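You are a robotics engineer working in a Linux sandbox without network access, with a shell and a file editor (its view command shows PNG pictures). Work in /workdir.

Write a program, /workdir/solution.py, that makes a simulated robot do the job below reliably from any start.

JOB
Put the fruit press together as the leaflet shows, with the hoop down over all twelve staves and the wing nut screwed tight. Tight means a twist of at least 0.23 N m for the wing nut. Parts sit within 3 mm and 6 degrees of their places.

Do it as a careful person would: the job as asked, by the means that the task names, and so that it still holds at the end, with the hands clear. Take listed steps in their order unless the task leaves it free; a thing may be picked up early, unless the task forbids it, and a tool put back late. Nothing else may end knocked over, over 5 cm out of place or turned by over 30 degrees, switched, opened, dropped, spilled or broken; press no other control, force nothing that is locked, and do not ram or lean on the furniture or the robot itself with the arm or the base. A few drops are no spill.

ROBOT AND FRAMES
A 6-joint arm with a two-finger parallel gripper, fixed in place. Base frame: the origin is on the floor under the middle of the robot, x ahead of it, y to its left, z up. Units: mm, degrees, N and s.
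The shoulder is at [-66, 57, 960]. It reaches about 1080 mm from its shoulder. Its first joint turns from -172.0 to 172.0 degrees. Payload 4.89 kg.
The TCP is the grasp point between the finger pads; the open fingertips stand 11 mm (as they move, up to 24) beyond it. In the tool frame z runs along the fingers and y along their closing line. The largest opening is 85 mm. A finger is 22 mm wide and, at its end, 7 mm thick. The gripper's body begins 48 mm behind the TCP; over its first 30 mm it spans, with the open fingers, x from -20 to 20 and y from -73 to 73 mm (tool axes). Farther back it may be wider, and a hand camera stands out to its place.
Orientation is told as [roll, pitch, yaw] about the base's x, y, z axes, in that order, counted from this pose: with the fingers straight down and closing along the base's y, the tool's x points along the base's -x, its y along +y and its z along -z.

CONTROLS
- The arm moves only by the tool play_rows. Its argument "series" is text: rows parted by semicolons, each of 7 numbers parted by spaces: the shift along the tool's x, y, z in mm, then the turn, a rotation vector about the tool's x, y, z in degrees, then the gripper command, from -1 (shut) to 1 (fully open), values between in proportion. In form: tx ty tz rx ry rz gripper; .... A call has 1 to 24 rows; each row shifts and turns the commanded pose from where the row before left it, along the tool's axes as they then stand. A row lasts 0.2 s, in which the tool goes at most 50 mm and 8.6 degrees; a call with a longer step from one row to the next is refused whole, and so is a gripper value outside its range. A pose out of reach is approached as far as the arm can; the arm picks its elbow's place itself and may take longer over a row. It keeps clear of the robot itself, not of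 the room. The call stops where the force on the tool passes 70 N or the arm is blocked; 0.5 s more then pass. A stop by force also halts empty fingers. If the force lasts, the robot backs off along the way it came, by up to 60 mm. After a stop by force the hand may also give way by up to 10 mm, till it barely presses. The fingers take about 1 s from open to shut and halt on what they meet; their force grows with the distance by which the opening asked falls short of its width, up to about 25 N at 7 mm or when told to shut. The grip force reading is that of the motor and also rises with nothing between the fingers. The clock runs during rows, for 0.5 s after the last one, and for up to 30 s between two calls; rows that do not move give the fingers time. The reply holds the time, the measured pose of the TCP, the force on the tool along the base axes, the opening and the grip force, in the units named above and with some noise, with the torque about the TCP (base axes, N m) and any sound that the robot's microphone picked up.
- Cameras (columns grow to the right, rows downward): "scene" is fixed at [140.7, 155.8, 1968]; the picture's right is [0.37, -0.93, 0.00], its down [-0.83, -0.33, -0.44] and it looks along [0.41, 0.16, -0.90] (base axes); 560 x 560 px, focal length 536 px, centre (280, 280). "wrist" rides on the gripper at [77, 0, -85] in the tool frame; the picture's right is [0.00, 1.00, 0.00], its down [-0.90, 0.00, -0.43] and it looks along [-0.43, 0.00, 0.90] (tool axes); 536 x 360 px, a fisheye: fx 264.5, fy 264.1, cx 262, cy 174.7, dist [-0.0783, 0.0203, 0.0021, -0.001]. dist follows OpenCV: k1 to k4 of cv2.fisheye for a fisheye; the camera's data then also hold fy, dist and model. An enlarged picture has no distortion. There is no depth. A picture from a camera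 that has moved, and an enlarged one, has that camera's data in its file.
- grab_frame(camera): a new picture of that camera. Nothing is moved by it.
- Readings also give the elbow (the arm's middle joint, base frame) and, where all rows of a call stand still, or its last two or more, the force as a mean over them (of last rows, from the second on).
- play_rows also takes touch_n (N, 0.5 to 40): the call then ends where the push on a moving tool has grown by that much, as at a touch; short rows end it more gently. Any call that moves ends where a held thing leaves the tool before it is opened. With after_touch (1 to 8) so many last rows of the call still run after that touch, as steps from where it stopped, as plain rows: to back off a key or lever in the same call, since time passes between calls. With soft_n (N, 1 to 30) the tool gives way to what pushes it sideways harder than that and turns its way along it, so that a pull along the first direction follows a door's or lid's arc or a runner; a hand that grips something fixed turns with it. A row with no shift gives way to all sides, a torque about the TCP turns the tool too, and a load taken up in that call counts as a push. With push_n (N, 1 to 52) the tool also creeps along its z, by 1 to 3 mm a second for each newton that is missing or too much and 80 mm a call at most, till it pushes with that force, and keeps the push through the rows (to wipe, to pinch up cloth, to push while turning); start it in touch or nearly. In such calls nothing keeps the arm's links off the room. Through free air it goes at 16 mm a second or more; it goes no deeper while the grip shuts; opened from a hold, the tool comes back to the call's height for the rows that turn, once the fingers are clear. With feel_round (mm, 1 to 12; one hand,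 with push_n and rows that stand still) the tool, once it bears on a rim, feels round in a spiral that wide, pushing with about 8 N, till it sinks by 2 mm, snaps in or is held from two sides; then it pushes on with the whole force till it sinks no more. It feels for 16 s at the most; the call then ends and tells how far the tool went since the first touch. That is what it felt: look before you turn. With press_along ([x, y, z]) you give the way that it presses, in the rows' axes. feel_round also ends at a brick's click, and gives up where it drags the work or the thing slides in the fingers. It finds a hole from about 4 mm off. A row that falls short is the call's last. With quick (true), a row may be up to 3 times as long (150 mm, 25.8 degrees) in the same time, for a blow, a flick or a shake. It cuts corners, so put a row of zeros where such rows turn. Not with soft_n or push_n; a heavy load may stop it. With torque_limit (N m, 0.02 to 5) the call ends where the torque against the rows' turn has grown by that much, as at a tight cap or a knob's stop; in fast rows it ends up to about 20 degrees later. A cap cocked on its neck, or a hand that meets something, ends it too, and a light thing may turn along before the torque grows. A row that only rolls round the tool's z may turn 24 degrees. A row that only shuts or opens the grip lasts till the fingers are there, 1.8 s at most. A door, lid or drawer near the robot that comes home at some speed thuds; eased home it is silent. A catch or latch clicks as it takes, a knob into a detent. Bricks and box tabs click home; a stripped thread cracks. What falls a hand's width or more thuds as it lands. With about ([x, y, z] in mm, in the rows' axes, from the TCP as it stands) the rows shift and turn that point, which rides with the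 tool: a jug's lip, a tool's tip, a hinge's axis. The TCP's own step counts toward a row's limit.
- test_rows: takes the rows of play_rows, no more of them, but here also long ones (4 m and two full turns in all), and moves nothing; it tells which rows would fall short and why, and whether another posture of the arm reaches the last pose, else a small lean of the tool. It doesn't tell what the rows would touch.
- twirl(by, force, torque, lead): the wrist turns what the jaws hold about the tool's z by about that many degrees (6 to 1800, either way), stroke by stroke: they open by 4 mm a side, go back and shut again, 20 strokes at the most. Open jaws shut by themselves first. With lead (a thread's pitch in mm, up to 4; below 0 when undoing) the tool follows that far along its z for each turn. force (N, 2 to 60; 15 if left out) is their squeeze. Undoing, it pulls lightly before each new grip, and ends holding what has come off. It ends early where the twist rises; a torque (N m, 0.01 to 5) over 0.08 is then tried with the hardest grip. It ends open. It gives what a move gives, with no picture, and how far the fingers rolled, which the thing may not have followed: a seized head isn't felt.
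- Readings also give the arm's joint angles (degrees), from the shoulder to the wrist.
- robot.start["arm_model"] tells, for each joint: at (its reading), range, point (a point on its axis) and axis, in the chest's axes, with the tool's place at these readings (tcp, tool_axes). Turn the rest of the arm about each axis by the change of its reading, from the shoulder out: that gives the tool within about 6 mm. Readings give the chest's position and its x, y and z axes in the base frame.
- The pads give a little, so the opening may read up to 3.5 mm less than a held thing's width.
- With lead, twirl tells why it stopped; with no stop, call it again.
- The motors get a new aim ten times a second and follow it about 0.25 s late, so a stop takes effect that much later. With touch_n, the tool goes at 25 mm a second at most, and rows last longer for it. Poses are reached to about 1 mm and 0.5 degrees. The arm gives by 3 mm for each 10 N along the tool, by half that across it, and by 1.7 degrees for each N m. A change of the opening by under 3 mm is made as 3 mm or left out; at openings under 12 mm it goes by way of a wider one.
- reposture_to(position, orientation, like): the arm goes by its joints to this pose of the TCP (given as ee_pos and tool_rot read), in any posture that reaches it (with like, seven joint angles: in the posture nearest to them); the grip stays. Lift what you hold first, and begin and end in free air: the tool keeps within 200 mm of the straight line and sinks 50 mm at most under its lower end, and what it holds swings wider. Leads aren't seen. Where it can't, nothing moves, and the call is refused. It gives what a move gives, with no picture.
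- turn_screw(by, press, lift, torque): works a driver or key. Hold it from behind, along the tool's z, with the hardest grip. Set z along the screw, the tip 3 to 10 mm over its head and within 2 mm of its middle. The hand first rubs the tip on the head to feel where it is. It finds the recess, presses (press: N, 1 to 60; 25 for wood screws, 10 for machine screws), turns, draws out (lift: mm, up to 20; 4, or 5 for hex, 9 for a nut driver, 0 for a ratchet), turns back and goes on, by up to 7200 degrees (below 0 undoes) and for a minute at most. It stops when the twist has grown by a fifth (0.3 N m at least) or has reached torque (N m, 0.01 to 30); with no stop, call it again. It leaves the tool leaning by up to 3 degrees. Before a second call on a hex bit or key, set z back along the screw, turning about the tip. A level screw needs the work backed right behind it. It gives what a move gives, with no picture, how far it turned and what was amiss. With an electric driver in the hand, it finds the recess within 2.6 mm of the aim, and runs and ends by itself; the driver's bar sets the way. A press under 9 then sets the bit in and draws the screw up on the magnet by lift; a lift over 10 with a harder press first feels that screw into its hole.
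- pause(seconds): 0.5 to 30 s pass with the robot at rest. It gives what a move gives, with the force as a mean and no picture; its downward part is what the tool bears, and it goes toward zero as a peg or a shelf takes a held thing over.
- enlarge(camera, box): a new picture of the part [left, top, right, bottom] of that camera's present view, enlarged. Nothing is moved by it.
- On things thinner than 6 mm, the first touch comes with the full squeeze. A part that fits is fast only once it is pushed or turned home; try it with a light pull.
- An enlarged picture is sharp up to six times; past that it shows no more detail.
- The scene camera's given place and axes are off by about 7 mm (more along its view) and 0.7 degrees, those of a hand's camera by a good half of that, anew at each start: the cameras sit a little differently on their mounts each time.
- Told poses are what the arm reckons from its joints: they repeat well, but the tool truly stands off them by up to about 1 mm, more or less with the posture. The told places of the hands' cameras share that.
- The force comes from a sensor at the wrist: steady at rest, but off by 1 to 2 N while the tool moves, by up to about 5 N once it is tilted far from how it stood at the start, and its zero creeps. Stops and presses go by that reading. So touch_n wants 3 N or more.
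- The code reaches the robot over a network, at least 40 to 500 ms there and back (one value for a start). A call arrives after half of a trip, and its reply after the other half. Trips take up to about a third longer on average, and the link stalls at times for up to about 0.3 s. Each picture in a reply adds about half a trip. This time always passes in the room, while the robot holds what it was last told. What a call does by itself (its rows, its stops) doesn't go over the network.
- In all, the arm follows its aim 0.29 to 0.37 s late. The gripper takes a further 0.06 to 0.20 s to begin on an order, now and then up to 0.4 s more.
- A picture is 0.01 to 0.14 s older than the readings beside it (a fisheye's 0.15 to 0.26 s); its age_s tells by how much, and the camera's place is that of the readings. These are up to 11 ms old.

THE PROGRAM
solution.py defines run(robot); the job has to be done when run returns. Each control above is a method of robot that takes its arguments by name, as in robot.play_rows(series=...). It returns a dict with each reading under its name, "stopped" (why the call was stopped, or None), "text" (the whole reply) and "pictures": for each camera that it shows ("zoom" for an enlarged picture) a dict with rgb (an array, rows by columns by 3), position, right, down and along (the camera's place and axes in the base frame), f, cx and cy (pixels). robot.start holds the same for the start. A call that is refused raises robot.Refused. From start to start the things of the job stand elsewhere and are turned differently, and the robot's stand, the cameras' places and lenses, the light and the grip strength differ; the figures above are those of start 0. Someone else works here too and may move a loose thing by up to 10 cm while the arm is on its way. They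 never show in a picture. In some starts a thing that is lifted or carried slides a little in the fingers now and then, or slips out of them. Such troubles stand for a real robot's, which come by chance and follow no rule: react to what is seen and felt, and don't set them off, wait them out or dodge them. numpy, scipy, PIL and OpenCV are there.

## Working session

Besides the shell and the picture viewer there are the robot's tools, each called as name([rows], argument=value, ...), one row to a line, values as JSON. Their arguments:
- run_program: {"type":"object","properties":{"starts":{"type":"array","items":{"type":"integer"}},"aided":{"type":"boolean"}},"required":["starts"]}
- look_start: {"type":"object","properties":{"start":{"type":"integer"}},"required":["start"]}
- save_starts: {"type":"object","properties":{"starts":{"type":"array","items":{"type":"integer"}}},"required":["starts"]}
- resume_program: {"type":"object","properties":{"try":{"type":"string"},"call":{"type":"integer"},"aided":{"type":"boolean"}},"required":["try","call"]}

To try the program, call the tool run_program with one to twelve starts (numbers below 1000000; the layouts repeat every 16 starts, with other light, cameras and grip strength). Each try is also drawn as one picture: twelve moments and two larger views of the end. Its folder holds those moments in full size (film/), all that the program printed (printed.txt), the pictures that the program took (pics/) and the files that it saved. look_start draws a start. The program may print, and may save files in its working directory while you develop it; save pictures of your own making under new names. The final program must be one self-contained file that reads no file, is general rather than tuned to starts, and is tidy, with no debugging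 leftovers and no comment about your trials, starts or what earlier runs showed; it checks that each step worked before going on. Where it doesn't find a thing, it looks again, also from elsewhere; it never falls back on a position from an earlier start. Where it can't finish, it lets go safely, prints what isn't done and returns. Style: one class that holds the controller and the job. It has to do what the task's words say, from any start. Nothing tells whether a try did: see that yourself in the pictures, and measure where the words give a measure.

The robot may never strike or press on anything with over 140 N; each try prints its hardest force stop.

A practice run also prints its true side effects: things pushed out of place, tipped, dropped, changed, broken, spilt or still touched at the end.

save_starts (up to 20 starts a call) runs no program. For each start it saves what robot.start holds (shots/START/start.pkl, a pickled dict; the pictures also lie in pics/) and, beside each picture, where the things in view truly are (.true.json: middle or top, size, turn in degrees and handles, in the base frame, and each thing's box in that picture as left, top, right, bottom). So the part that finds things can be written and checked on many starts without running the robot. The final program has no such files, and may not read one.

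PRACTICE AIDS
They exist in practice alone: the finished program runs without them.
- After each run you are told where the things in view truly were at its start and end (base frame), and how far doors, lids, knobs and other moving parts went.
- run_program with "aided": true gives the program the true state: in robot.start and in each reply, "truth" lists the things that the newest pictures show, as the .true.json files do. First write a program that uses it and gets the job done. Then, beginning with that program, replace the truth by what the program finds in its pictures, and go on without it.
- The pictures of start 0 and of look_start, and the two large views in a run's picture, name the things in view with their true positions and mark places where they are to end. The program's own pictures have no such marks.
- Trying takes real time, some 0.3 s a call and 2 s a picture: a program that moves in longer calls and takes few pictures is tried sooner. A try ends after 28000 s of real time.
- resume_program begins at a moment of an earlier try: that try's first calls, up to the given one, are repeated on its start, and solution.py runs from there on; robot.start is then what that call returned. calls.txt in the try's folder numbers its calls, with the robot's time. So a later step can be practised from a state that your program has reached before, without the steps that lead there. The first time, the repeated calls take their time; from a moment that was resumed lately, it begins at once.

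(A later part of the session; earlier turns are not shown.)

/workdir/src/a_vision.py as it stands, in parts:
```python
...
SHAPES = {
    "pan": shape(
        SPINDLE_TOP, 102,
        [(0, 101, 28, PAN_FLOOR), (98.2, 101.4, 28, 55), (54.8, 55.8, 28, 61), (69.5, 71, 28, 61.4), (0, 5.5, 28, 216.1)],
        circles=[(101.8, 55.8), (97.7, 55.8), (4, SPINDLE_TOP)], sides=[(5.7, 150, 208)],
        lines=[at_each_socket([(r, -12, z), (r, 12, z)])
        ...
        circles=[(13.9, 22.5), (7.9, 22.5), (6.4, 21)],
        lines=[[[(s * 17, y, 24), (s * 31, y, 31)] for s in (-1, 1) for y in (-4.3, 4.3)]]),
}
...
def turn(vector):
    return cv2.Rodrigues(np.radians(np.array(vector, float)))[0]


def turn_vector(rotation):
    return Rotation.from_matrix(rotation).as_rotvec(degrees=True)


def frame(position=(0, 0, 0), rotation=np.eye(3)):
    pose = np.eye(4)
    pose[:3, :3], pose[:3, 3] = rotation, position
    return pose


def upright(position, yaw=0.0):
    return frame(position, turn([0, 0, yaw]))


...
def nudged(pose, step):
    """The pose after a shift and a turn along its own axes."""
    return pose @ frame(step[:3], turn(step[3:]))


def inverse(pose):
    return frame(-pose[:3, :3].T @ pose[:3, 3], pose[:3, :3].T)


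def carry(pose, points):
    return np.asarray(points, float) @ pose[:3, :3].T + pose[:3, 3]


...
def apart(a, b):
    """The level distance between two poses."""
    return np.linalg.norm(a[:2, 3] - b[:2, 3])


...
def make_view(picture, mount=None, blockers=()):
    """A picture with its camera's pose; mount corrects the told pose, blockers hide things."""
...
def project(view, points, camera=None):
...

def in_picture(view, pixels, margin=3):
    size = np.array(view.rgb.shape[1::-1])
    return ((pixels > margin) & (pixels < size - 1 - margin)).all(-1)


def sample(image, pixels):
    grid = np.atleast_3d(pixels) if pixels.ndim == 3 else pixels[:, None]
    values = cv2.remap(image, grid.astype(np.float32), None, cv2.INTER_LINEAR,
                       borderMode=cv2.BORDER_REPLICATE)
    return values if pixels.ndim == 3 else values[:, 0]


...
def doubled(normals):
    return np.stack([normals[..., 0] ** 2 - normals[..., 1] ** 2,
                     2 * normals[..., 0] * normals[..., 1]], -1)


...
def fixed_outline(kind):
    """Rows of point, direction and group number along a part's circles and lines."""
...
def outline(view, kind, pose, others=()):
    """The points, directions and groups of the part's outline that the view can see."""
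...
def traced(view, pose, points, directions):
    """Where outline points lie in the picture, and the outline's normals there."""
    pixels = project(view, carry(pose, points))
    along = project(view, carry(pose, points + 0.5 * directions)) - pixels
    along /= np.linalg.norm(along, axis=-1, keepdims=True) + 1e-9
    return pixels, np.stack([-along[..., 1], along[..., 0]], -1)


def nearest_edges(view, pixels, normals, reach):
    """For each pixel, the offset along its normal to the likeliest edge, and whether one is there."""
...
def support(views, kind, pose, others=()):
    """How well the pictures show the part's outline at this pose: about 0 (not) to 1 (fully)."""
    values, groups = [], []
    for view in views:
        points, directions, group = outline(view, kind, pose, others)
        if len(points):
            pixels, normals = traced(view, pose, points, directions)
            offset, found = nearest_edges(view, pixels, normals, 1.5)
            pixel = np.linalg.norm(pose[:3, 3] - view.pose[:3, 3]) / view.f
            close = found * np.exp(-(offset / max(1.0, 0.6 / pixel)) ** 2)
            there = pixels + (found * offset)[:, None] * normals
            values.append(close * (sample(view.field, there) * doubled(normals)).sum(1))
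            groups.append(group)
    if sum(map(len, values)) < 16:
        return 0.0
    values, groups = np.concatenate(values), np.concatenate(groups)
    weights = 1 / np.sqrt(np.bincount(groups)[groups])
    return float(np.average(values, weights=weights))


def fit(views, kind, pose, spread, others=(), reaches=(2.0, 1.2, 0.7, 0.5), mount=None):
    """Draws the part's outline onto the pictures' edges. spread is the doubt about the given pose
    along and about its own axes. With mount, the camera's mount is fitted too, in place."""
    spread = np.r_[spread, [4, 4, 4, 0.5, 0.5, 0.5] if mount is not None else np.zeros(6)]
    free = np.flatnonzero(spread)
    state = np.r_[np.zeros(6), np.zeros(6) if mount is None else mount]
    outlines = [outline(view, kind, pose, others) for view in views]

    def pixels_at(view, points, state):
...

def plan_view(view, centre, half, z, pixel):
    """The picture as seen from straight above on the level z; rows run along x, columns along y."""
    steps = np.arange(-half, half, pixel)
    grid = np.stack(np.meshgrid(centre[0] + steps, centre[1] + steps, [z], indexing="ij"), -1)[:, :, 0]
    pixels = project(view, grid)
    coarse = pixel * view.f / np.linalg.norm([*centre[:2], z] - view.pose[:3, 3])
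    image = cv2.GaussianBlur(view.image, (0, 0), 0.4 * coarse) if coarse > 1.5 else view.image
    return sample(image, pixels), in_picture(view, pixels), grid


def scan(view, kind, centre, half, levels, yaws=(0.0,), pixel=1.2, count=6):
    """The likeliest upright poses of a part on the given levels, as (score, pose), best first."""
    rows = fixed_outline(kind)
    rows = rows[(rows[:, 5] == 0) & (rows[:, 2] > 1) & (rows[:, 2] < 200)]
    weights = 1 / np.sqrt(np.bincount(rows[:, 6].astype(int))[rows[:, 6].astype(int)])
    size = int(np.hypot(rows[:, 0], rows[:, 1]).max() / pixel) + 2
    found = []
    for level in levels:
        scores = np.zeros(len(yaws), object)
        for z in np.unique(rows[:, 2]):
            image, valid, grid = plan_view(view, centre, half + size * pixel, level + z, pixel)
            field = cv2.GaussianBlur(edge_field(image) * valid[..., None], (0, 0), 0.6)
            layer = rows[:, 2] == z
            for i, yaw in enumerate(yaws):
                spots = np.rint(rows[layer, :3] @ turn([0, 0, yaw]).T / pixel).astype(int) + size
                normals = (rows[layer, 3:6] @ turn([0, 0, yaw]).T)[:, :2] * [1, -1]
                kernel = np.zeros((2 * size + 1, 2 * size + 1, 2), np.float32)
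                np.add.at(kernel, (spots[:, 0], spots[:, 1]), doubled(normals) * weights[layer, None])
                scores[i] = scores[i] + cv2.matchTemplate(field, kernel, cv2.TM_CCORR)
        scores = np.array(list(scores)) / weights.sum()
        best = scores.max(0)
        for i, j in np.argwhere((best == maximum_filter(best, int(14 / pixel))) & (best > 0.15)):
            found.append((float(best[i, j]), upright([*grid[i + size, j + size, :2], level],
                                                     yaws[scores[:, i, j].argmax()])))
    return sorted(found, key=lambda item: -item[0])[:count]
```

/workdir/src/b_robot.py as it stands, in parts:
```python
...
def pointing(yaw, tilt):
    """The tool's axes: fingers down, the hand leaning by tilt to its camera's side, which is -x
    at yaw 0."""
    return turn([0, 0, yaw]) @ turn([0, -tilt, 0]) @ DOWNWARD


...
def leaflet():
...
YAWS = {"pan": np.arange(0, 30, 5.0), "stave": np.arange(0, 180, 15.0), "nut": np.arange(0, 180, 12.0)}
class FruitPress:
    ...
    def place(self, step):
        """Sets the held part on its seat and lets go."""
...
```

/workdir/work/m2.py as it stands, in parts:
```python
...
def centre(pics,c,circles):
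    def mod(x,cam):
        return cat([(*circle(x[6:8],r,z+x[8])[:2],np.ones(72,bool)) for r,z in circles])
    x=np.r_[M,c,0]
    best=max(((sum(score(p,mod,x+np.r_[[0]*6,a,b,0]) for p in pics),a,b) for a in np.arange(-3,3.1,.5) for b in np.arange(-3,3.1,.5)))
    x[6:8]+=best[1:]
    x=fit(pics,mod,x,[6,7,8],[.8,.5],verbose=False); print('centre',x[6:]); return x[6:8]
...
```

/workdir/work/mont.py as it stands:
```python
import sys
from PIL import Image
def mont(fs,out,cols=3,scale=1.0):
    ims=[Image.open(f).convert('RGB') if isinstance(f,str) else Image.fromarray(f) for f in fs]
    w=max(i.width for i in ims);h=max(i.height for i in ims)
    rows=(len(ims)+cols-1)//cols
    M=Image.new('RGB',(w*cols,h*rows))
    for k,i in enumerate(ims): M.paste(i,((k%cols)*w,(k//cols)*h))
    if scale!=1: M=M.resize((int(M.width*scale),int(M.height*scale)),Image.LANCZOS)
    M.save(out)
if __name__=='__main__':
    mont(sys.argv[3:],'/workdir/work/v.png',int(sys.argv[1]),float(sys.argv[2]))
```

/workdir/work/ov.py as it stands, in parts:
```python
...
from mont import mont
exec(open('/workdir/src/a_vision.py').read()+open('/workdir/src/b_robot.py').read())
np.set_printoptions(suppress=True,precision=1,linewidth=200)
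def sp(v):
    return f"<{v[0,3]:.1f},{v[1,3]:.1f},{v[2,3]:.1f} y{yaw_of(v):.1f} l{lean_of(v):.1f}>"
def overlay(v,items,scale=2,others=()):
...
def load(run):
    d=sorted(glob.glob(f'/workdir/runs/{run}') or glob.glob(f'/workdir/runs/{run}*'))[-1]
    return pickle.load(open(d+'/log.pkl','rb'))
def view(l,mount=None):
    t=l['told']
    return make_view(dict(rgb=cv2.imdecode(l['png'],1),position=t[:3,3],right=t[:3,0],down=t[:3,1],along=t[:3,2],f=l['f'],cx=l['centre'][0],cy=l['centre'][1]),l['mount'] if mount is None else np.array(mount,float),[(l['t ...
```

View /workdir/work/v.png

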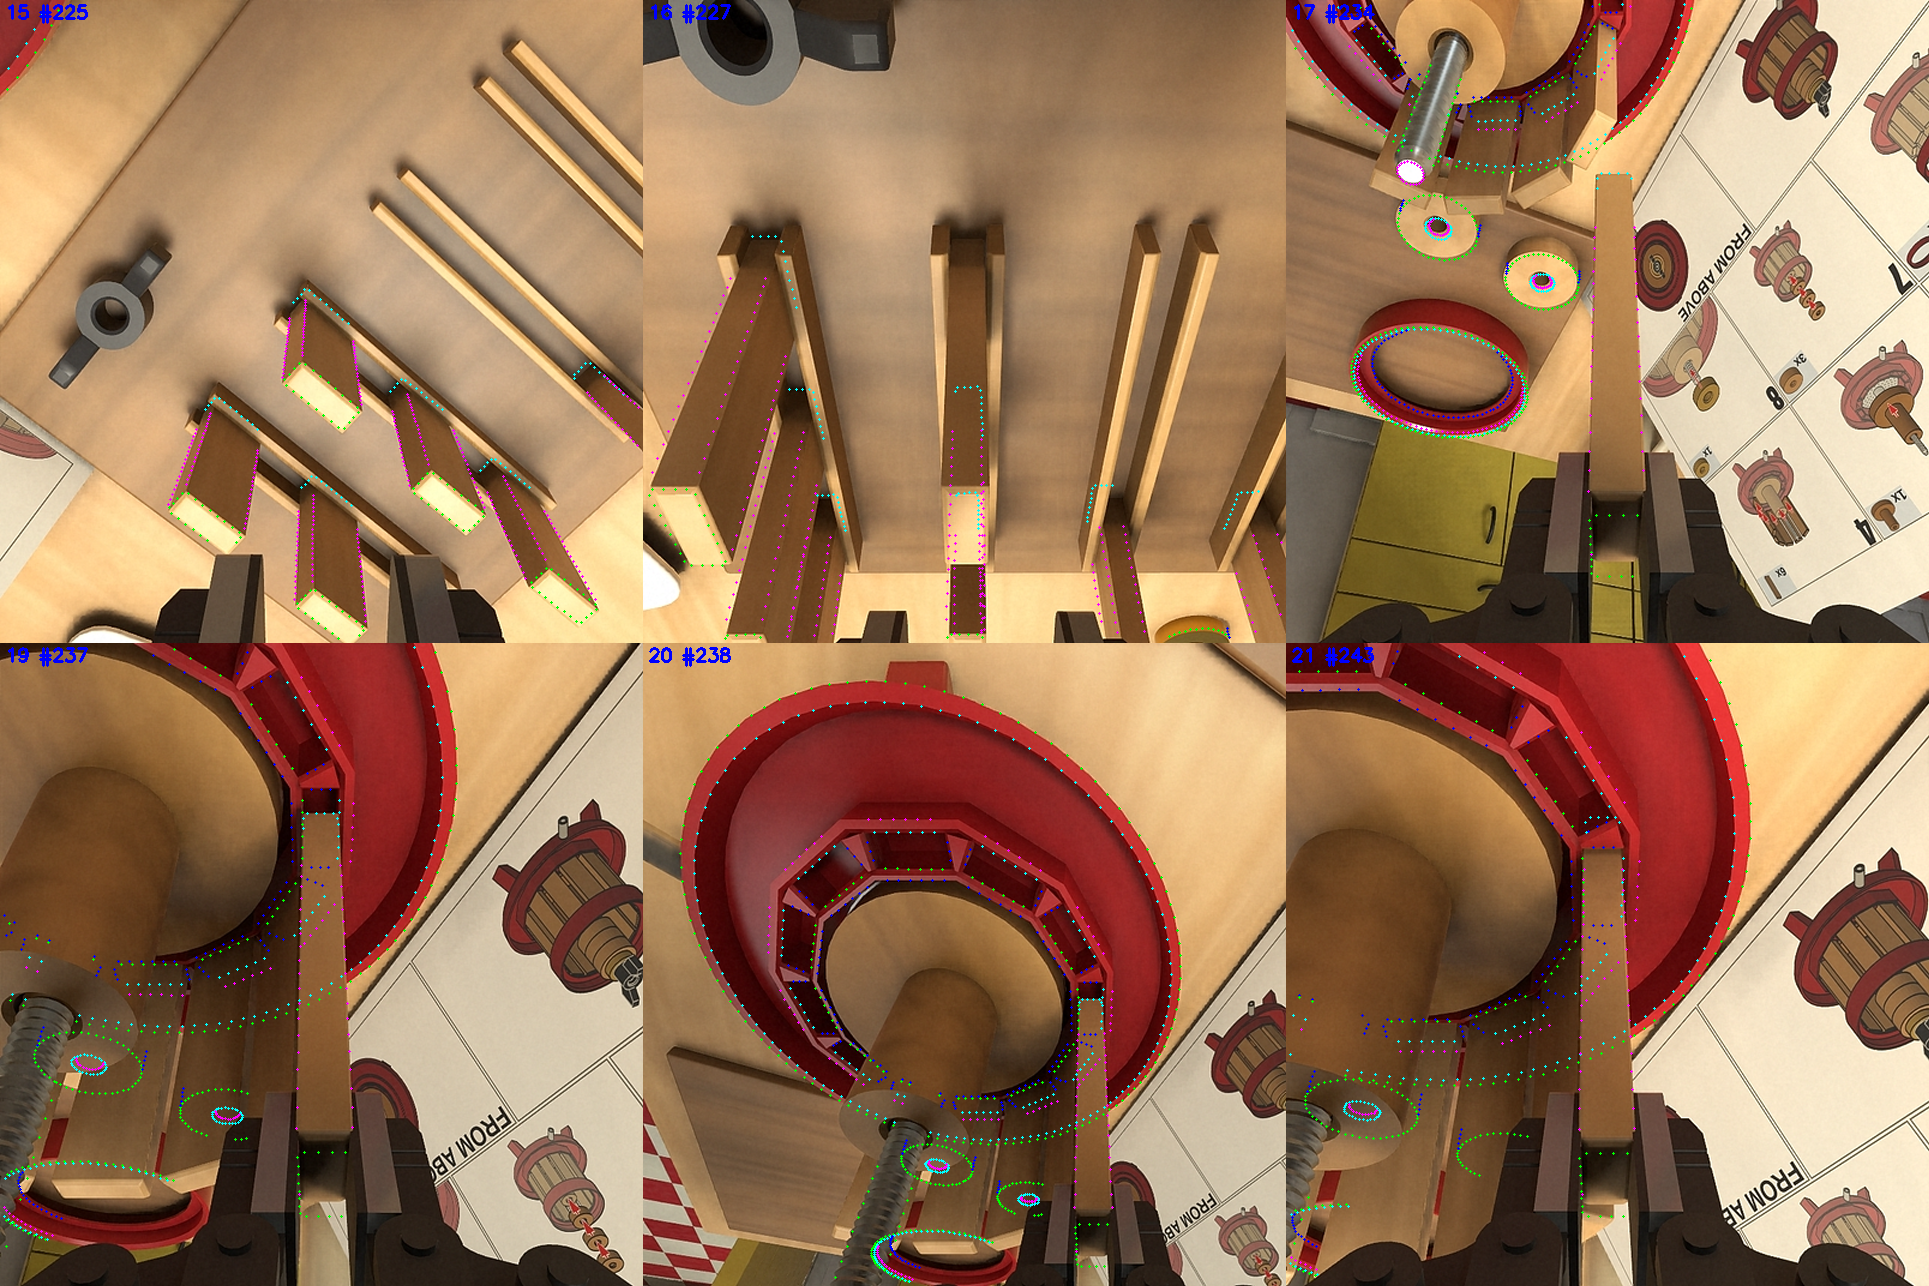

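```bash
cd /workdir && cat > work/t4.py <<'EOF'
from ov import *
L=load('009_start0')
V=[view(L[i]) for i in range(5,12)]
T={'strainer':[(478,55,909)],'ram':[(517,-93,909)],'hoop':[(673,-71,909)],'block':[(634,85,909),(716,68,909),(500.6,418.5,909)],'nut':[(684.8,428.6,909)],'washer':[(509,727,899)],'stave':[(515,498,909),(575,555,909),(695,612,909)]}
for k,ps in T.items():
  for p in ps:
    pose=upright(p,{'stave':90,'nut':136}.get(k,0))
    sh=[i for i,v in enumerate(V) if len(outline(v,k,pose)[0])>15 and np.linalg.norm(L[5+i]['point'][:2]-p[:2])<288]
    q=fit([V[i] for i in sh],k,pose,[3,3,1,0,0,8*(k in YAWS)])
    sc=[]
    for i in sh:
        c=[s for s,c in scan(V[i],k,L[5+i]['point'],240,[899,909],YAWS.get(k,(0.,)),count=24 if k=='stave' else 6) if apart(c,q)<5]
        sc.append(round(max(c+[0]),2))
    print(k,sp(q),sh,round(support([V[i] for i in sh],k,q),2),[round(support([V[i]],k,q),2) for i in sh],'scan',sc)
mont([overlay(V[i],[('strainer',upright((478.4,55.8,909))),('ram',upright((517.5,-92.3,909))),('nut',upright((684.8,428.6,909),136))],1.2) for i in (0,1,2,3,4,5)],'/workdir/work/v.png',3)
EOF
python work/t4.py
```

```text
strainer <477.6,56.5,907.3 y-0.0 l0.0> [0, 1, 2, 3] 0.34 [0.12, 0.32, 0.62, 0.31] scan [0.71, 0.72, 0.73, 0.74]
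ram <517.0,-91.6,908.9 y-0.0 l0.0> [0, 1, 2] 0.45 [0.29, 0.72, 0.33] scan [0.8, 0.82, 0.7]
hoop <673.0,-71.0,909.5 y-0.0 l0.0> [0, 1, 2] 0.55 [0.44, 0.7, 0.52] scan [0.91, 0.87, 0.83]
block <634.4,84.5,908.6 y-0.0 l0.0> [0, 1, 2, 3] 0.45 [0.24, 0.44, 0.71, 0.37] scan [0, 0.88, 0.89, 0.87]
block <715.1,66.9,908.9 y-0.0 l0.0> [0, 1, 2, 3] 0.47 [0.25, 0.43, 0.73, 0.43] scan [0, 0.93, 0.88, 0.87]
block <499.8,419.7,908.1 y-0.0 l0.0> [3, 4, 5] 0.58 [0.27, 0.57, 0.89] scan [0.92, 0.9, 0.9]
nut <684.7,428.4,907.8 y135.6 l0.0> [3, 4, 5] 0.4 [0.27, 0.5, 0.42] scan [0.88, 0.78, 0.83]
washer <509.1,727.8,898.7 y-0.0 l0.0> [5, 6] 0.59 [0.47, 0.72] scan [0.68, 0.74]
stave <515.4,498.3,909.7 y92.6 l0.0> [3, 4, 5] 0.39 [0.24, 0.51, 0.38] scan [0, 0.87, 0.75]
stave <575.0,556.1,908.1 y90.6 l0.0> [3, 4, 5, 6] 0.46 [0.38, 0.47, 0.52, 0.42] scan [0, 0.84, 0.83, 0.85]
stave <696.1,612.5,907.2 y90.0 l0.0> [4, 5, 6] 0.49 [0.61, 0.53, 0.33] scan [0, 0.66, 0.7]
```

View /workdir/work/v.png

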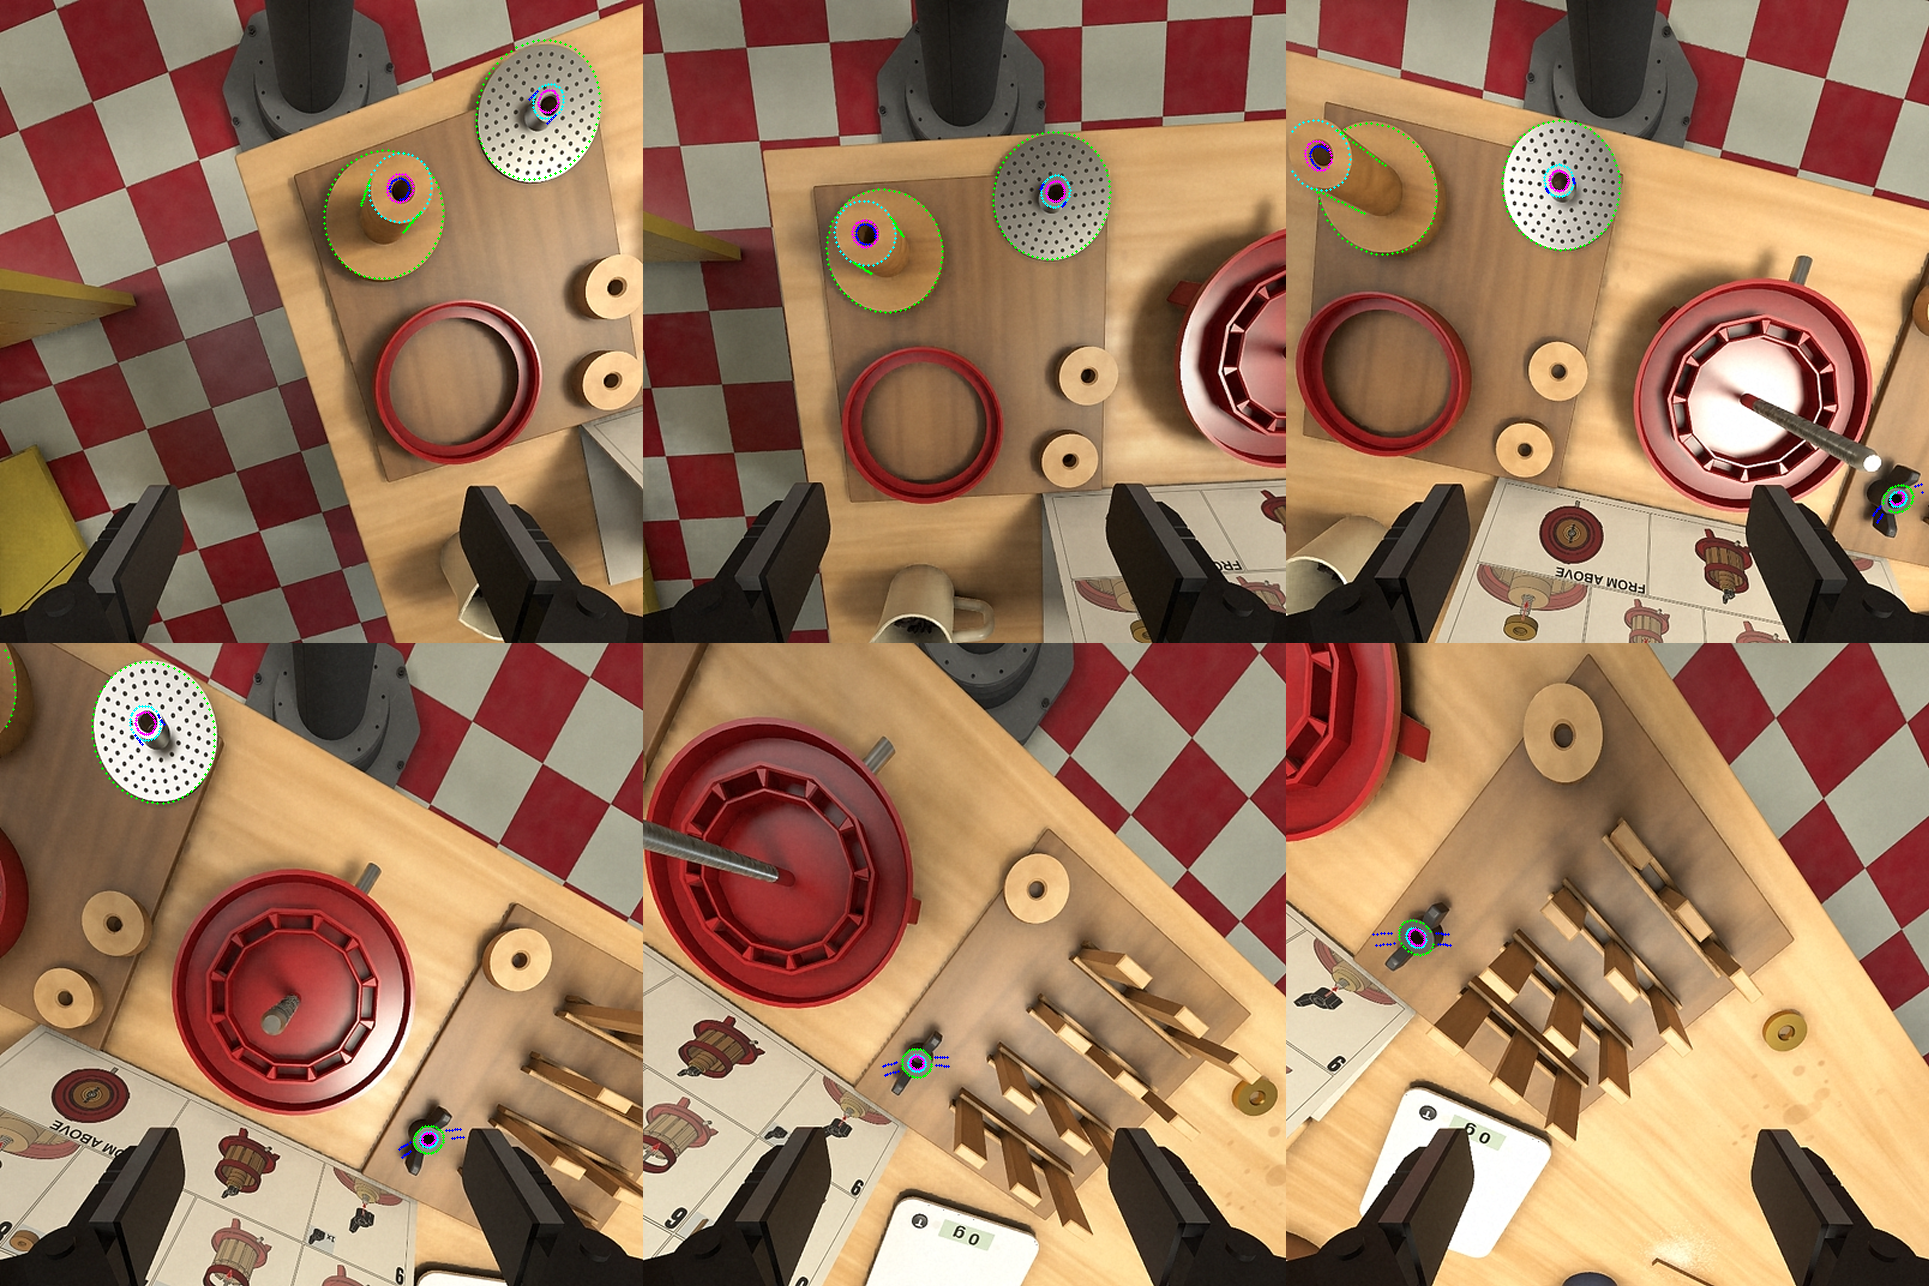

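```bash
cd /workdir && grep -m3 calibrate runs/009_start0/printed.txt; cat > work/t5.py <<'EOF'
from ov import *
from scipy.optimize import least_squares
L=load('009_start0'); m0=L[6]['mount']
T=[('strainer',(478,55,909)),('ram',(517,-93,909)),('hoop',(673,-71,909)),('block',(634,85,909)),('block',(716,68,909)),('block',(500.6,418.5,909)),('washer',(509,727,899)),('pan',(620.2,255.8,899))]
obs=[]
for i in range(1,40):
    v=view(L[i],m0)
    for j,(k,p) in enumerate(T):
        pose=upright(p,174 if k=='pan' else 0)
        pts=outline(v,k,pose)[0]
        if len(pts)<(200 if k=='pan' else 100): continue
        q=fit([v],k,pose,[3,3,3*(k in('pan','hoop')),0,0,1*(k=='pan')],reaches=(3,2,1.2,.7,.5)); s=support([v],k,q)
        if s>.5:
            c=carry(q,[0,0,{'pan':58,'strainer':10,'ram':60}.get(k,SHAPES[k].height)]); obs.append((i,j,v,project(v,c),np.linalg.norm(c-v.pose[:3,3]),c))
print(len(obs))
def res(x,nf):
    out=[]
    for i,j,v,px,d,c in obs:
        P=x[8+3*j:11+3*j]; cam=nudged(v.told,x[:6])
        u=(project(v,P,cam)-v.centre)*(1+nf*x[6]/100)+v.centre
        out+=list((u-px)*d/v.f)
        if T[j][0] in('pan','hoop'): out.append(.5*(np.linalg.norm(P-cam[:3,3])/(1+nf*x[6]/100)-d))
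    return np.r_[out,x[:3]/30,x[6]*.01]
x0=np.r_[m0,0,0,np.concatenate([np.mean([o[5] for o in obs if o[1]==j],0) for j in range(len(T))])]
np.set_printoptions(precision=2)
print('start',np.std(res(x0,0)))
for nf in (0,1):
    r=least_squares(res,x0,args=(nf,),loss='soft_l1',f_scale=.5); print(r.x[:7],np.std(r.fun)); print(r.x[8:].reshape(-1,3).round(1).tolist())
k=0
for i,j,v,px,d,c in obs:
    n=3 if T[j][0] in('pan','hoop') else 2
    if i<19: print(i,T[j][0],r.fun[k:k+n],end=' | ')
    k+=n
EOF
python work/t5.py
```

```text
  #10 calibrate(<619.5,258.0,895.9 y24.3 l0.0>) = True  pan<620.2,255.6,899.4 y173.9 l0.0> mount[-0.47, 0.92, -3.99, 0.11, -0.39, 0.3]
122
start 1.1578039142552639
[-1.18  1.62 -4.83  0.17 -0.17 -0.19  0.  ] 0.20515053773584763
[[478.5, 55.7, 919.8], [517.8, -92.1, 970.1], [673.7, -69.8, 938.4], [634.5, 85.0, 927.7], [715.5, 68.1, 927.9], [500.9, 418.8, 927.6], [508.4, 727.2, 908.8], [620.3, 255.6, 958.0]]
[-1.22  1.49 -5.54  0.15 -0.16 -0.19  0.24] 0.20038119359106366
[[478.5, 55.7, 919.7], [517.8, -92.1, 970.0], [673.7, -69.9, 938.1], [634.6, 85.0, 927.6], [715.6, 68.1, 927.7], [501.0, 418.8, 927.5], [508.5, 727.2, 908.6], [620.3, 255.6, 957.9]]
1 block [-0.08 -0.25] | 1 pan [-0.12 -0.09  0.22] | 2 block [ 0.73 -0.11] | 2 pan [0.2  0.16 0.41] | 3 block [-0.54  0.02] | 3 pan [-0.42  0.01  0.08] | 4 block [ 0.23 -0.1 ] | 4 pan [-0.03  0.07  0.2 ] | 5 strainer [ 0.15 -0.11] | 5 ram [ 0.01 -0.25] | 5 hoop [ 0.23 -0.22  0.06] | 6 strainer [ 0.04 -0.01] | 6 ram [0.23 0.03] | 6 hoop [0.31 0.   0.27] | 6 block [ 0.23 -0.13] | 6 block [ 0.32 -0.14] | 6 pan [ 0.27 -0.14  0.13] | 7 strainer [ 0.04 -0.07] | 7 ram [-0.3  -0.25] | 7 hoop [-0.39 -0.09  0.13] | 7 block [-0.03 -0.05] | 7 block [-0.13 -0.  ] | 7 pan [ 0.25  0.01 -0.1 ] | 8 strainer [-0.12  0.09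] | 8 block [-0.04  0.04] | 8 block [-0.09  0.03] | 8 block [ 0.05 -0.14] | 8 pan [ 0.01 -0.02  0.06] | 9 block [-0.39  0.15] | 9 pan [-0.54  0.3   0.04] | 10 block [0.11 0.05] | 10 washer [ 0.13 -0.23] | 11 washer [ 0.23 -0.09] | 12 washer [0.04 0.08] | 13 block [ 0.07 -0.02] | 13 washer [-0.01 -0.37] | 14 block [0.08 0.01] | 14 pan [-0.13 -0.01 -0.05] | 15 strainer [-0.17 -0.35] | 15 block [-0.16 -0.3 ] | 15 block [-0.24 -0.38] | 15 block [-0.11 -0.36] | 15 pan [-0.15 -0.27  0.1 ] | 16 strainer [0.24 0.18] | 16 ram [-0.04  0.05] | 16 hoop [-0.18 -0.05  0.33] | 16 block [-0.01  0.01] | 16 block [-0.08  0.02] | 16 pan [0.1  0.09 0.06] | 17 strainer [-0.31  0.11] | 17 ram [-0.19  0.09] | 17 hoop [-0.1   0.23  0.1 ] | 17 block [-0.02  0.11] | 17 block [0.02 0.16] | 17 pan [ 0.17  0.17 -0.15] | 18 strainer [ 0.1  -0.01] | 18 ram [-0.02 -0.15] | 18 hoop [ 0.22 -0.08  0.05] | 
```

```bash
cd /workdir && cat > work/t6.py <<'EOF'
from ov import *
L=pickle.load(open('runs/005_start8/log.pkl','rb'))
m=np.array([-0.74,-3,-3.61,-.23,.22,-.19]); V=[make_view(L[i]['pic'],m) for i in range(4,8)]
c=[]
for v in V:
    ax=v.pose[:3,2]
g=scan(V[0],'nut',[625,420],80,[899,909],YAWS['nut']); print([(round(s,2),sp(p)) for s,p in g])
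best=max((fit(V,'nut',p@upright([0,0,0],a),[3,3,3,0,0,8]) for s,p in g[:2] for a in range(0,180,15)),key=lambda p:support(V,'nut',p)); print(sp(best),support(V,'nut',best))
pickle.dump(best,open('work/nutpose.pkl','wb'))
mont([overlay(v,[('nut',best)],1.4) for v in V],'work/v.png',2)
EOF
python work/t6.py
```

```text
[(0.8, '<635.0,478.0,909.0 y108.0 l0.0>'), (0.79, '<637.4,478.0,899.0 y24.0 l0.0>'), (0.42, '<608.6,476.8,909.0 y120.0 l0.0>'), (0.41, '<655.4,475.6,909.0 y96.0 l0.0>'), (0.4, '<609.8,476.8,899.0 y120.0 l0.0>'), (0.4, '<657.8,475.6,899.0 y24.0 l0.0>')]
<635.7,477.5,909.0 y-179.6 l0.0> 0.8286157714115634
```

View /workdir/work/v.png

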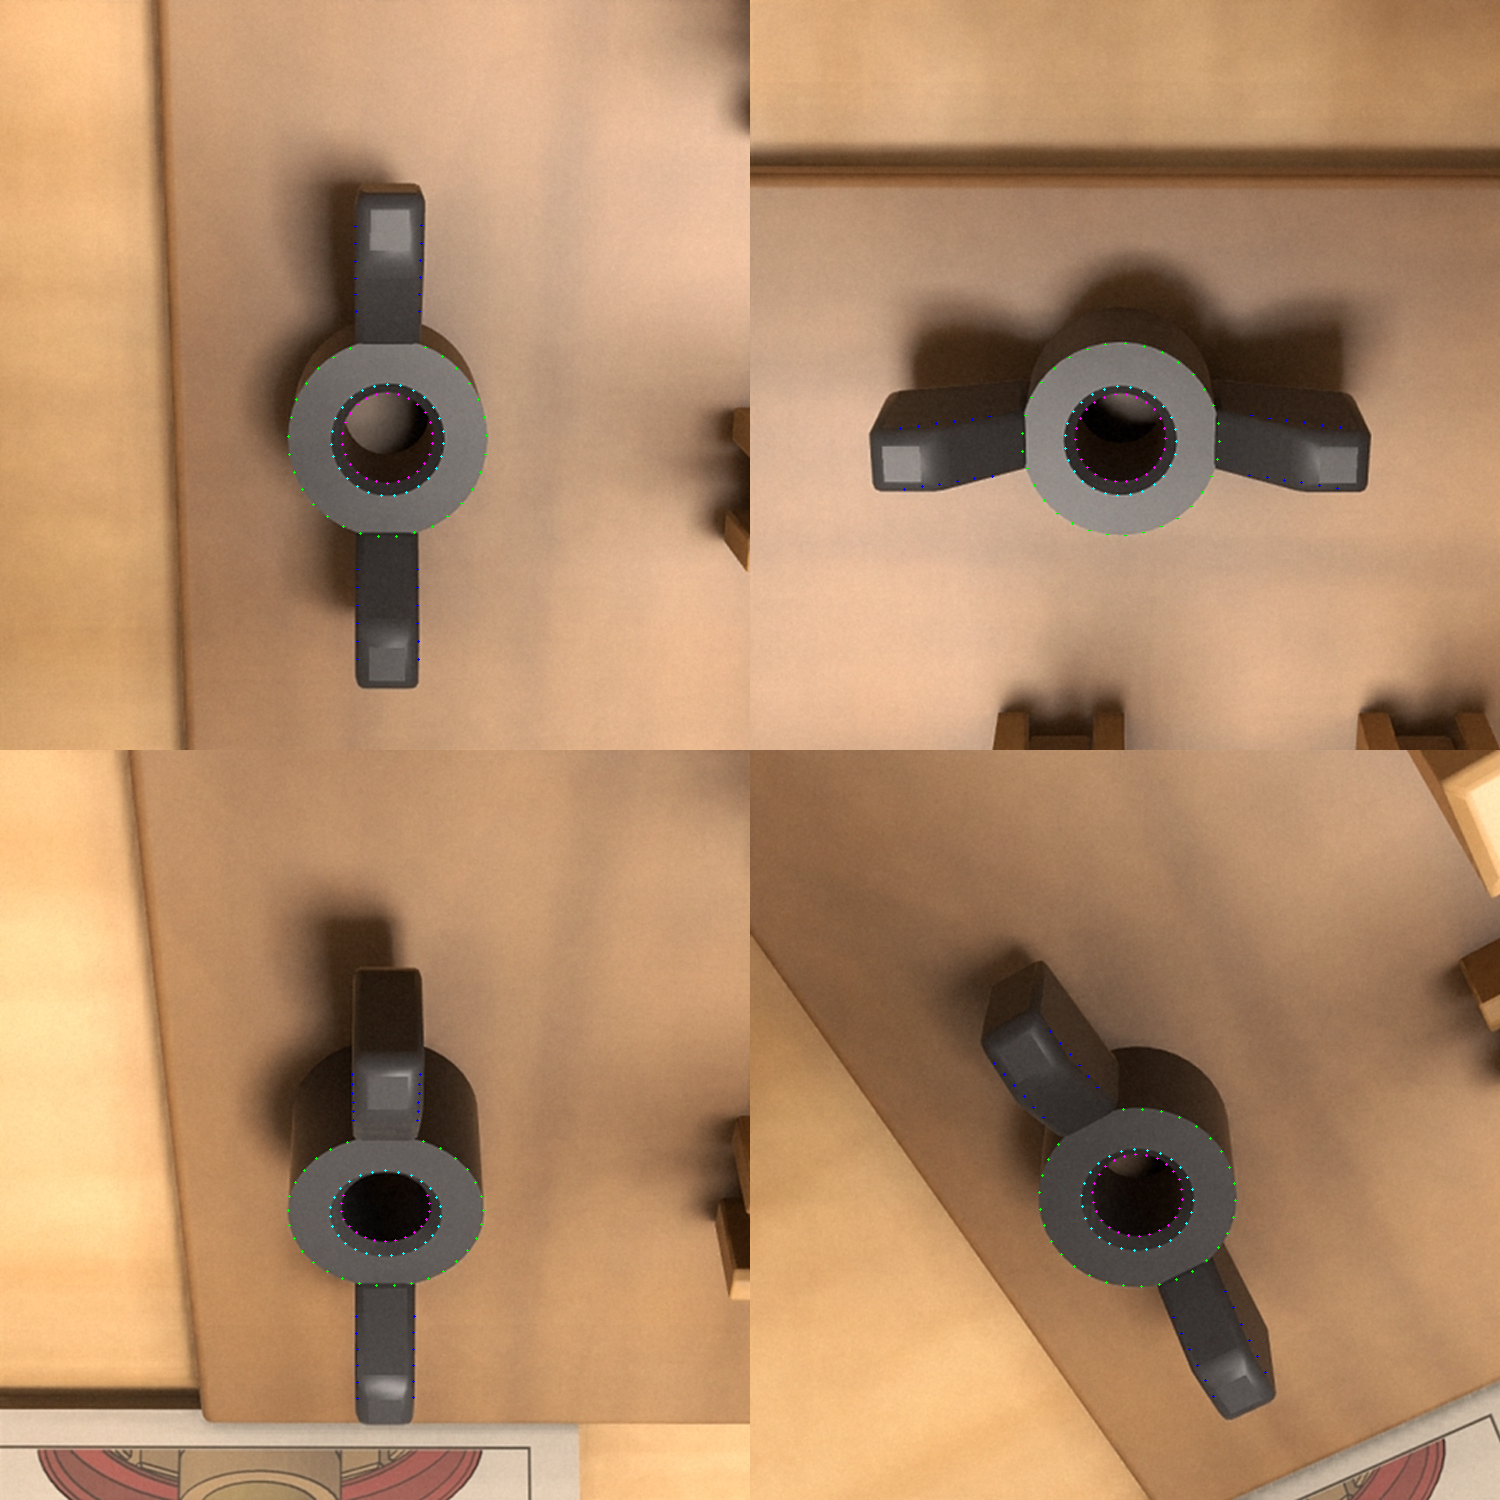

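```bash
cd /workdir && python - <<'EOF'
s=open('src/a_vision.py').read()
s=s.replace('''        lines=[[[(s * 17, y, 24), (s * 31, y, 31)] for s in (-1, 1) for y in (-4.3, 4.3)]]),''','''        lines=[[[(s * 15, y, 23), (s * 26, y, 31)] for s in (-1, 1) for y in (-4.3, 4.3)],
               [[(s * 27, y, 31), (s * 33, y, 31)] for s in (-1, 1) for y in (-4.3, 4.3)]
               + [[(s * 34, -3, 31), (s * 34, 3, 31)] for s in (-1, 1)]]),''')
s=s.replace('''    rows = rows[(rows[:, 5] == 0) & (rows[:, 2] > 1) & (rows[:, 2] < 200)]
''','''    rows = rows[(np.abs(rows[:, 5]) < 0.7) & (rows[:, 2] > 1) & (rows[:, 2] < 200)]
    heights = np.where(rows[:, 5] == 0, rows[:, 2], np.round(rows[:, 2] / 6) * 6)
''')
s=s.replace("for z in np.unique(rows[:, 2]):","for z in np.unique(heights):").replace("layer = rows[:, 2] == z","layer = heights == z")
s=s.replace('''                normals = (rows[layer, 3:6] @ turn([0, 0, yaw]).T)[:, :2] * [1, -1]
''','''                normals = (rows[layer, 3:6] @ turn([0, 0, yaw]).T)[:, :2] * [1, -1]
                normals /= np.linalg.norm(normals, axis=1, keepdims=True)
''')
old=s[s.index('def fit(views'):s.index('def plan_view')]
new='''def fit(views, kind, pose, spread, others=(), start=np.zeros(6), pivot=np.zeros(3), mount=None,
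        reaches=(2.0, 1.2, 0.7, 0.5)):
    """Draws the part's outline onto the pictures' edges, beginning one step (start) from the pose.
    spread is the doubt about the pose along and about its own axes, which go through the pivot.
    With mount, the camera's mount is fitted too, in place."""
    spread = np.r_[spread, [5, 5, 5, 0.5, 0.5, 0.5] if mount is not None else np.zeros(6)]
    free = np.flatnonzero(spread)
    state = np.r_[start, np.zeros(6) if mount is None else mount]

    def pose_at(state):
        return nudged(pose @ frame(pivot), state[:6]) @ frame(-pivot)

    def pixels_at(view, points, state):
        camera = None if mount is None else nudged(view.told, state[6:])
        return project(view, carry(pose_at(state), points), camera)

    outlines = [outline(view, kind, pose_at(state), others) for view in views]
    for reach in reaches:
        slopes, misses = [np.zeros((0, len(free)))], [np.zeros(0)]
        for view, (points, directions, _) in zip(views, outlines):
            if len(points) < 6:
                continue
            pixels, normals = traced(view, pose_at(state), points, directions)
            pixel = pixel_size(view, carry(pose, points.mean(0)))
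            offset, found = nearest_edges(view, pixels, normals, max(1.3, reach / pixel))
            moved = [((pixels_at(view, points, state + 0.01 * np.eye(12)[i]) - pixels) * normals).sum(1)
                     for i in free]
            slopes.append(np.array(moved).T[found] * pixel / 0.01)
            misses.append(offset[found] * pixel)
        slopes, misses, step = np.vstack(slopes), np.concatenate(misses), np.zeros(len(free))
        for scale in reach * np.array([1, 0.6, 0.4, 0.3, 0.3]):
            weighted = slopes.T / (1 + ((misses - slopes @ step) / scale) ** 2) / 0.5 ** 2
            step = np.linalg.solve(weighted @ slopes + np.diag(spread[free] ** -2.0),
                                   weighted @ misses - state[free] / spread[free] ** 2)
        state[free] += step
        if mount is not None:
            mount[:] = state[6:]
            for view in views:
                view.pose = nudged(view.told, mount)
    return pose_at(state)


def refine(views, kind, pose, spread, others=(), pivot=np.zeros(3), tries=2):
    """The part's pose and its support, searched for within 2.5 spreads of the given pose."""
    spread = np.array(spread, float)
    lever = np.sqrt(((fixed_outline(kind)[:, None, :3] - pivot) ** 2 * (1 - np.eye(3))).sum(2).max(0))
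    travel = 2.5 * spread * np.r_[1, 1, 1, np.radians(lever)]
    grain = next(g for g in np.arange(0.6, 9, 0.2) if np.prod(2 * (travel // g) + 1) < 5000)
    axes = [np.arange(-n, n + 1) * 2.5 * s / max(n, 1) for n, s in zip(travel // grain, spread)]
    steps = np.stack(np.meshgrid(*axes, indexing="ij"), -1).reshape(-1, 6)
    rotations = Rotation.from_rotvec(steps[:, 3:], degrees=True).as_matrix()
    scores = -0.004 * ((steps / np.maximum(spread, 1e-6)) ** 2).sum(1)
    for view in views:
        points, directions, groups = outline(view, kind, pose, others)
        keep = slice(None, None, len(points) // 150 + 1)
        points, directions, groups = points[keep], directions[keep], groups[keep]
        if len(points) > 5:
            normals = traced(view, pose, points, directions)[1]
            moved = (points - pivot) @ rotations.transpose(0, 2, 1) + pivot + steps[:, None, :3]
            field = cv2.GaussianBlur(view.field, (0, 0), 0.4 * grain / pixel_size(view, pose[:3, 3]))
            meeting = (sample(field, project(view, carry(pose, moved))) * doubled(normals)).sum(2)
            scores += np.average(meeting, 1, 1 / np.sqrt(np.bincount(groups)[groups])) / len(views)
    scores = scores.reshape([len(axis) for axis in axes])
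    peaks = np.flatnonzero(scores == maximum_filter(scores, 3))
    fits = [fit(views, kind, pose, spread, others, steps[i], pivot, reaches=(grain, 0.8, 0.6, 0.5))
            for i in peaks[np.argsort(-scores.flat[peaks])][:tries]]
    return max(((support(views, kind, found, others), found) for found in fits), key=lambda item: item[0])


'''
s=s.replace(old,new)
s=s.replace('''def in_picture(''','''def pixel_size(view, point):
    return np.linalg.norm(point - view.pose[:3, 3]) / view.f


def in_picture(''')
s=s.replace('''            pixel = np.linalg.norm(pose[:3, 3] - view.pose[:3, 3]) / view.f
            close = found * np.exp(-(offset / max(1.0, 0.6 / pixel)) ** 2)''','''            close = found * np.exp(-(offset / max(1.0, 0.6 / pixel_size(view, pose[:3, 3]))) ** 2)''')
s=s.replace("coarse = pixel * view.f / np.linalg.norm([*centre[:2], z] - view.pose[:3, 3])","coarse = pixel / pixel_size(view, [*centre[:2], z])")
open('src/a_vision.py','w').write(s)
EOF
cat > work/t7.py <<'EOF'
from ov import *
import time
# in-hand refits over logged runs
for run in ('009_start0','010_start0'):
  L=load(run)
  for i,l in enumerate(L):
    if l['held'] and np.linalg.norm(l['point']-carry(l['tool']@l['held'][1],[0,0,SHAPES[l['held'][0]].height/2]))<1:
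        k,h=l['held']; v=view(l); pose=l['tool']@h; t=time.time()
        piv=carry(inverse(h),[0,0,15])
        oth=[(l['pan'],SHAPES['pan'].solids)]+[(l['pan']@s.seat,SHAPES[s.kind].solids) for s in leaflet()[:l['nseated']]]
        s,p=refine([v],k,pose,[1.5,.7,3,.5,2,.5*(k=='stave')],oth,piv,3)
        d=inverse(pose)@p; g=inverse(l['tool'])@p
        print(run,i,k,round(s,2),'d',carry(d,piv)-piv,turn_vector(d[:3,:3]),'tool rot',turn_vector(g[:3,:3]@pointing(0,{'stave':25,'ram':30}.get(k,40))),'pos',g[:3,3],round(time.time()-t,2))
EOF
python work/t7.py; python work/t6.py
```

```text
009_start0 42 strainer 0.78 d [ 0.5  0.  -0. ] [ 0.2 -0.   0. ] tool rot [-0.3 -0.2  0.4] pos [11.6  0.7 30.1] 0.1
009_start0 47 ram 0.8 d [0.8 1.  0.2] [ 0.2 -0.3  0. ] tool rot [ 0.  -0.3 -0.1] pos [39.   0.5 80.8] 0.17
009_start0 49 ram 0.83 d [-0.3  0.2  0. ] [0.  0.2 0. ] tool rot [ 0.  -0.1 -0.1] pos [39.5  0.6 80.5] 0.11
009_start0 53 stave 0.77 d [0.2 0.8 4.6] [ 0.2  1.7 -0.2] tool rot [-0.1  1.9 -0.1] pos [43.4  1.  99.3] 0.06
009_start0 55 stave 0.76 d [-0.7  0.3 -1.2] [ 0.  -0.8 -0.1] tool rot [ 0.1 -1.1  0. ] pos [ 42.4   1.1 106. ] 0.06
009_start0 57 stave 0.66 d [-0.4 -0.3  0.1] [0.1 1.  0.1] tool rot [ 0.  -0.3  0.3] pos [ 44.4   1.  104.4] 0.06
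009_start0 61 stave 0.74 d [-0.2  1.1 -0.4] [ 0.2 -0.5 -0.1] tool rot [ 0.2 -0.7  0.2] pos [ 42.2   0.7 105.2] 0.06
009_start0 63 stave 0.73 d [-0.4 -0.3  0.5] [-0.1  0.5 -0. ] tool rot [ 0.6 -0.   0.7] pos [ 43.2   0.1 104.2] 0.06
009_start0 74 stave 0.72 d [-0.9 -0.5  1.8] [ 0.1 -1.8  0. ] tool rot [-0.2 -1.7  0.2] pos [ 40.4   0.6 103.9] 0.06
009_start0 76 stave 0.74 d [-0.   0.5  0.6] [ 0.  -0.  -0.1] tool rot [-0.1 -2.2  0.7] pos [ 40.2   1.1 102.3] 0.05
009_start0 78 stave 0.82 d [ 0.  -0.1 -0.3] [ 0.1  0.2 -0.1] tool rot [ 0.1 -2.   1. ] pos [ 40.5   0.9 102.5] 0.05
010_start0 0 stave 0.75 d [-0.8  0.   2.2] [ 0.1 -1.9 -0. ] tool rot [-0.2 -1.8  0.2] pos [ 39.9   1.  103.6] 0.06
010_start0 2 stave 0.76 d [-0.3 -0.2 -0. ] [-0.1 -0.  -0.1] tool rot [ 0.  -2.2  0.7] pos [ 40.3   0.6 102.8] 0.06
010_start0 10 stave 0.7 d [-0.4 -0.   0.4] [-0.  -1.2 -0.1] tool rot [ 0.  -1.2 -0. ] pos [ 41.    0.1 105.1] 0.06
010_start0 12 stave 0.76 d [-0.2 -0.2  0.3] [-0.1 -0.1 -0. ] tool rot [ 0.2 -1.5  0.1] pos [ 41.   -0.3 104.4] 0.05
010_start0 17 stave 0.79 d [-0.5  1.2 -3.1] [ 0.2 -1.9 -0. ] tool rot [-0.2 -1.9  0.1] pos [ 40.7   0.9 109.2] 0.06
010_start0 19 stave 0.83 d [-1.   0.5 -4.2] [-0.2  2.5  0. ] tool rot [0.1 2.4 0.4] pos [ 48.1   1.  106.8] 0.06
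010_start0 21 stave 0.7 d [-0.8  0.  -2.1] [-0.2  0.5  0. ] tool rot [ 0.3 -0.4  0.1] pos [ 43.8   0.6 105.7] 0.06
[(0.81, '<635.0,478.0,909.0 y-0.0 l0.0>'), (0.77, '<637.4,478.0,899.0 y-0.0 l0.0>'), (0.34, '<607.4,475.6,909.0 y156.0 l0.0>'), (0.33, '<655.4,475.6,909.0 y24.0 l0.0>'), (0.33, '<608.6,475.6,899.0 y156.0 l0.0>'), (0.32, '<657.8,475.6,899.0 y24.0 l0.0>')]
<635.7,477.6,909.1 y0.2 l0.0> 0.8482565679775705
```

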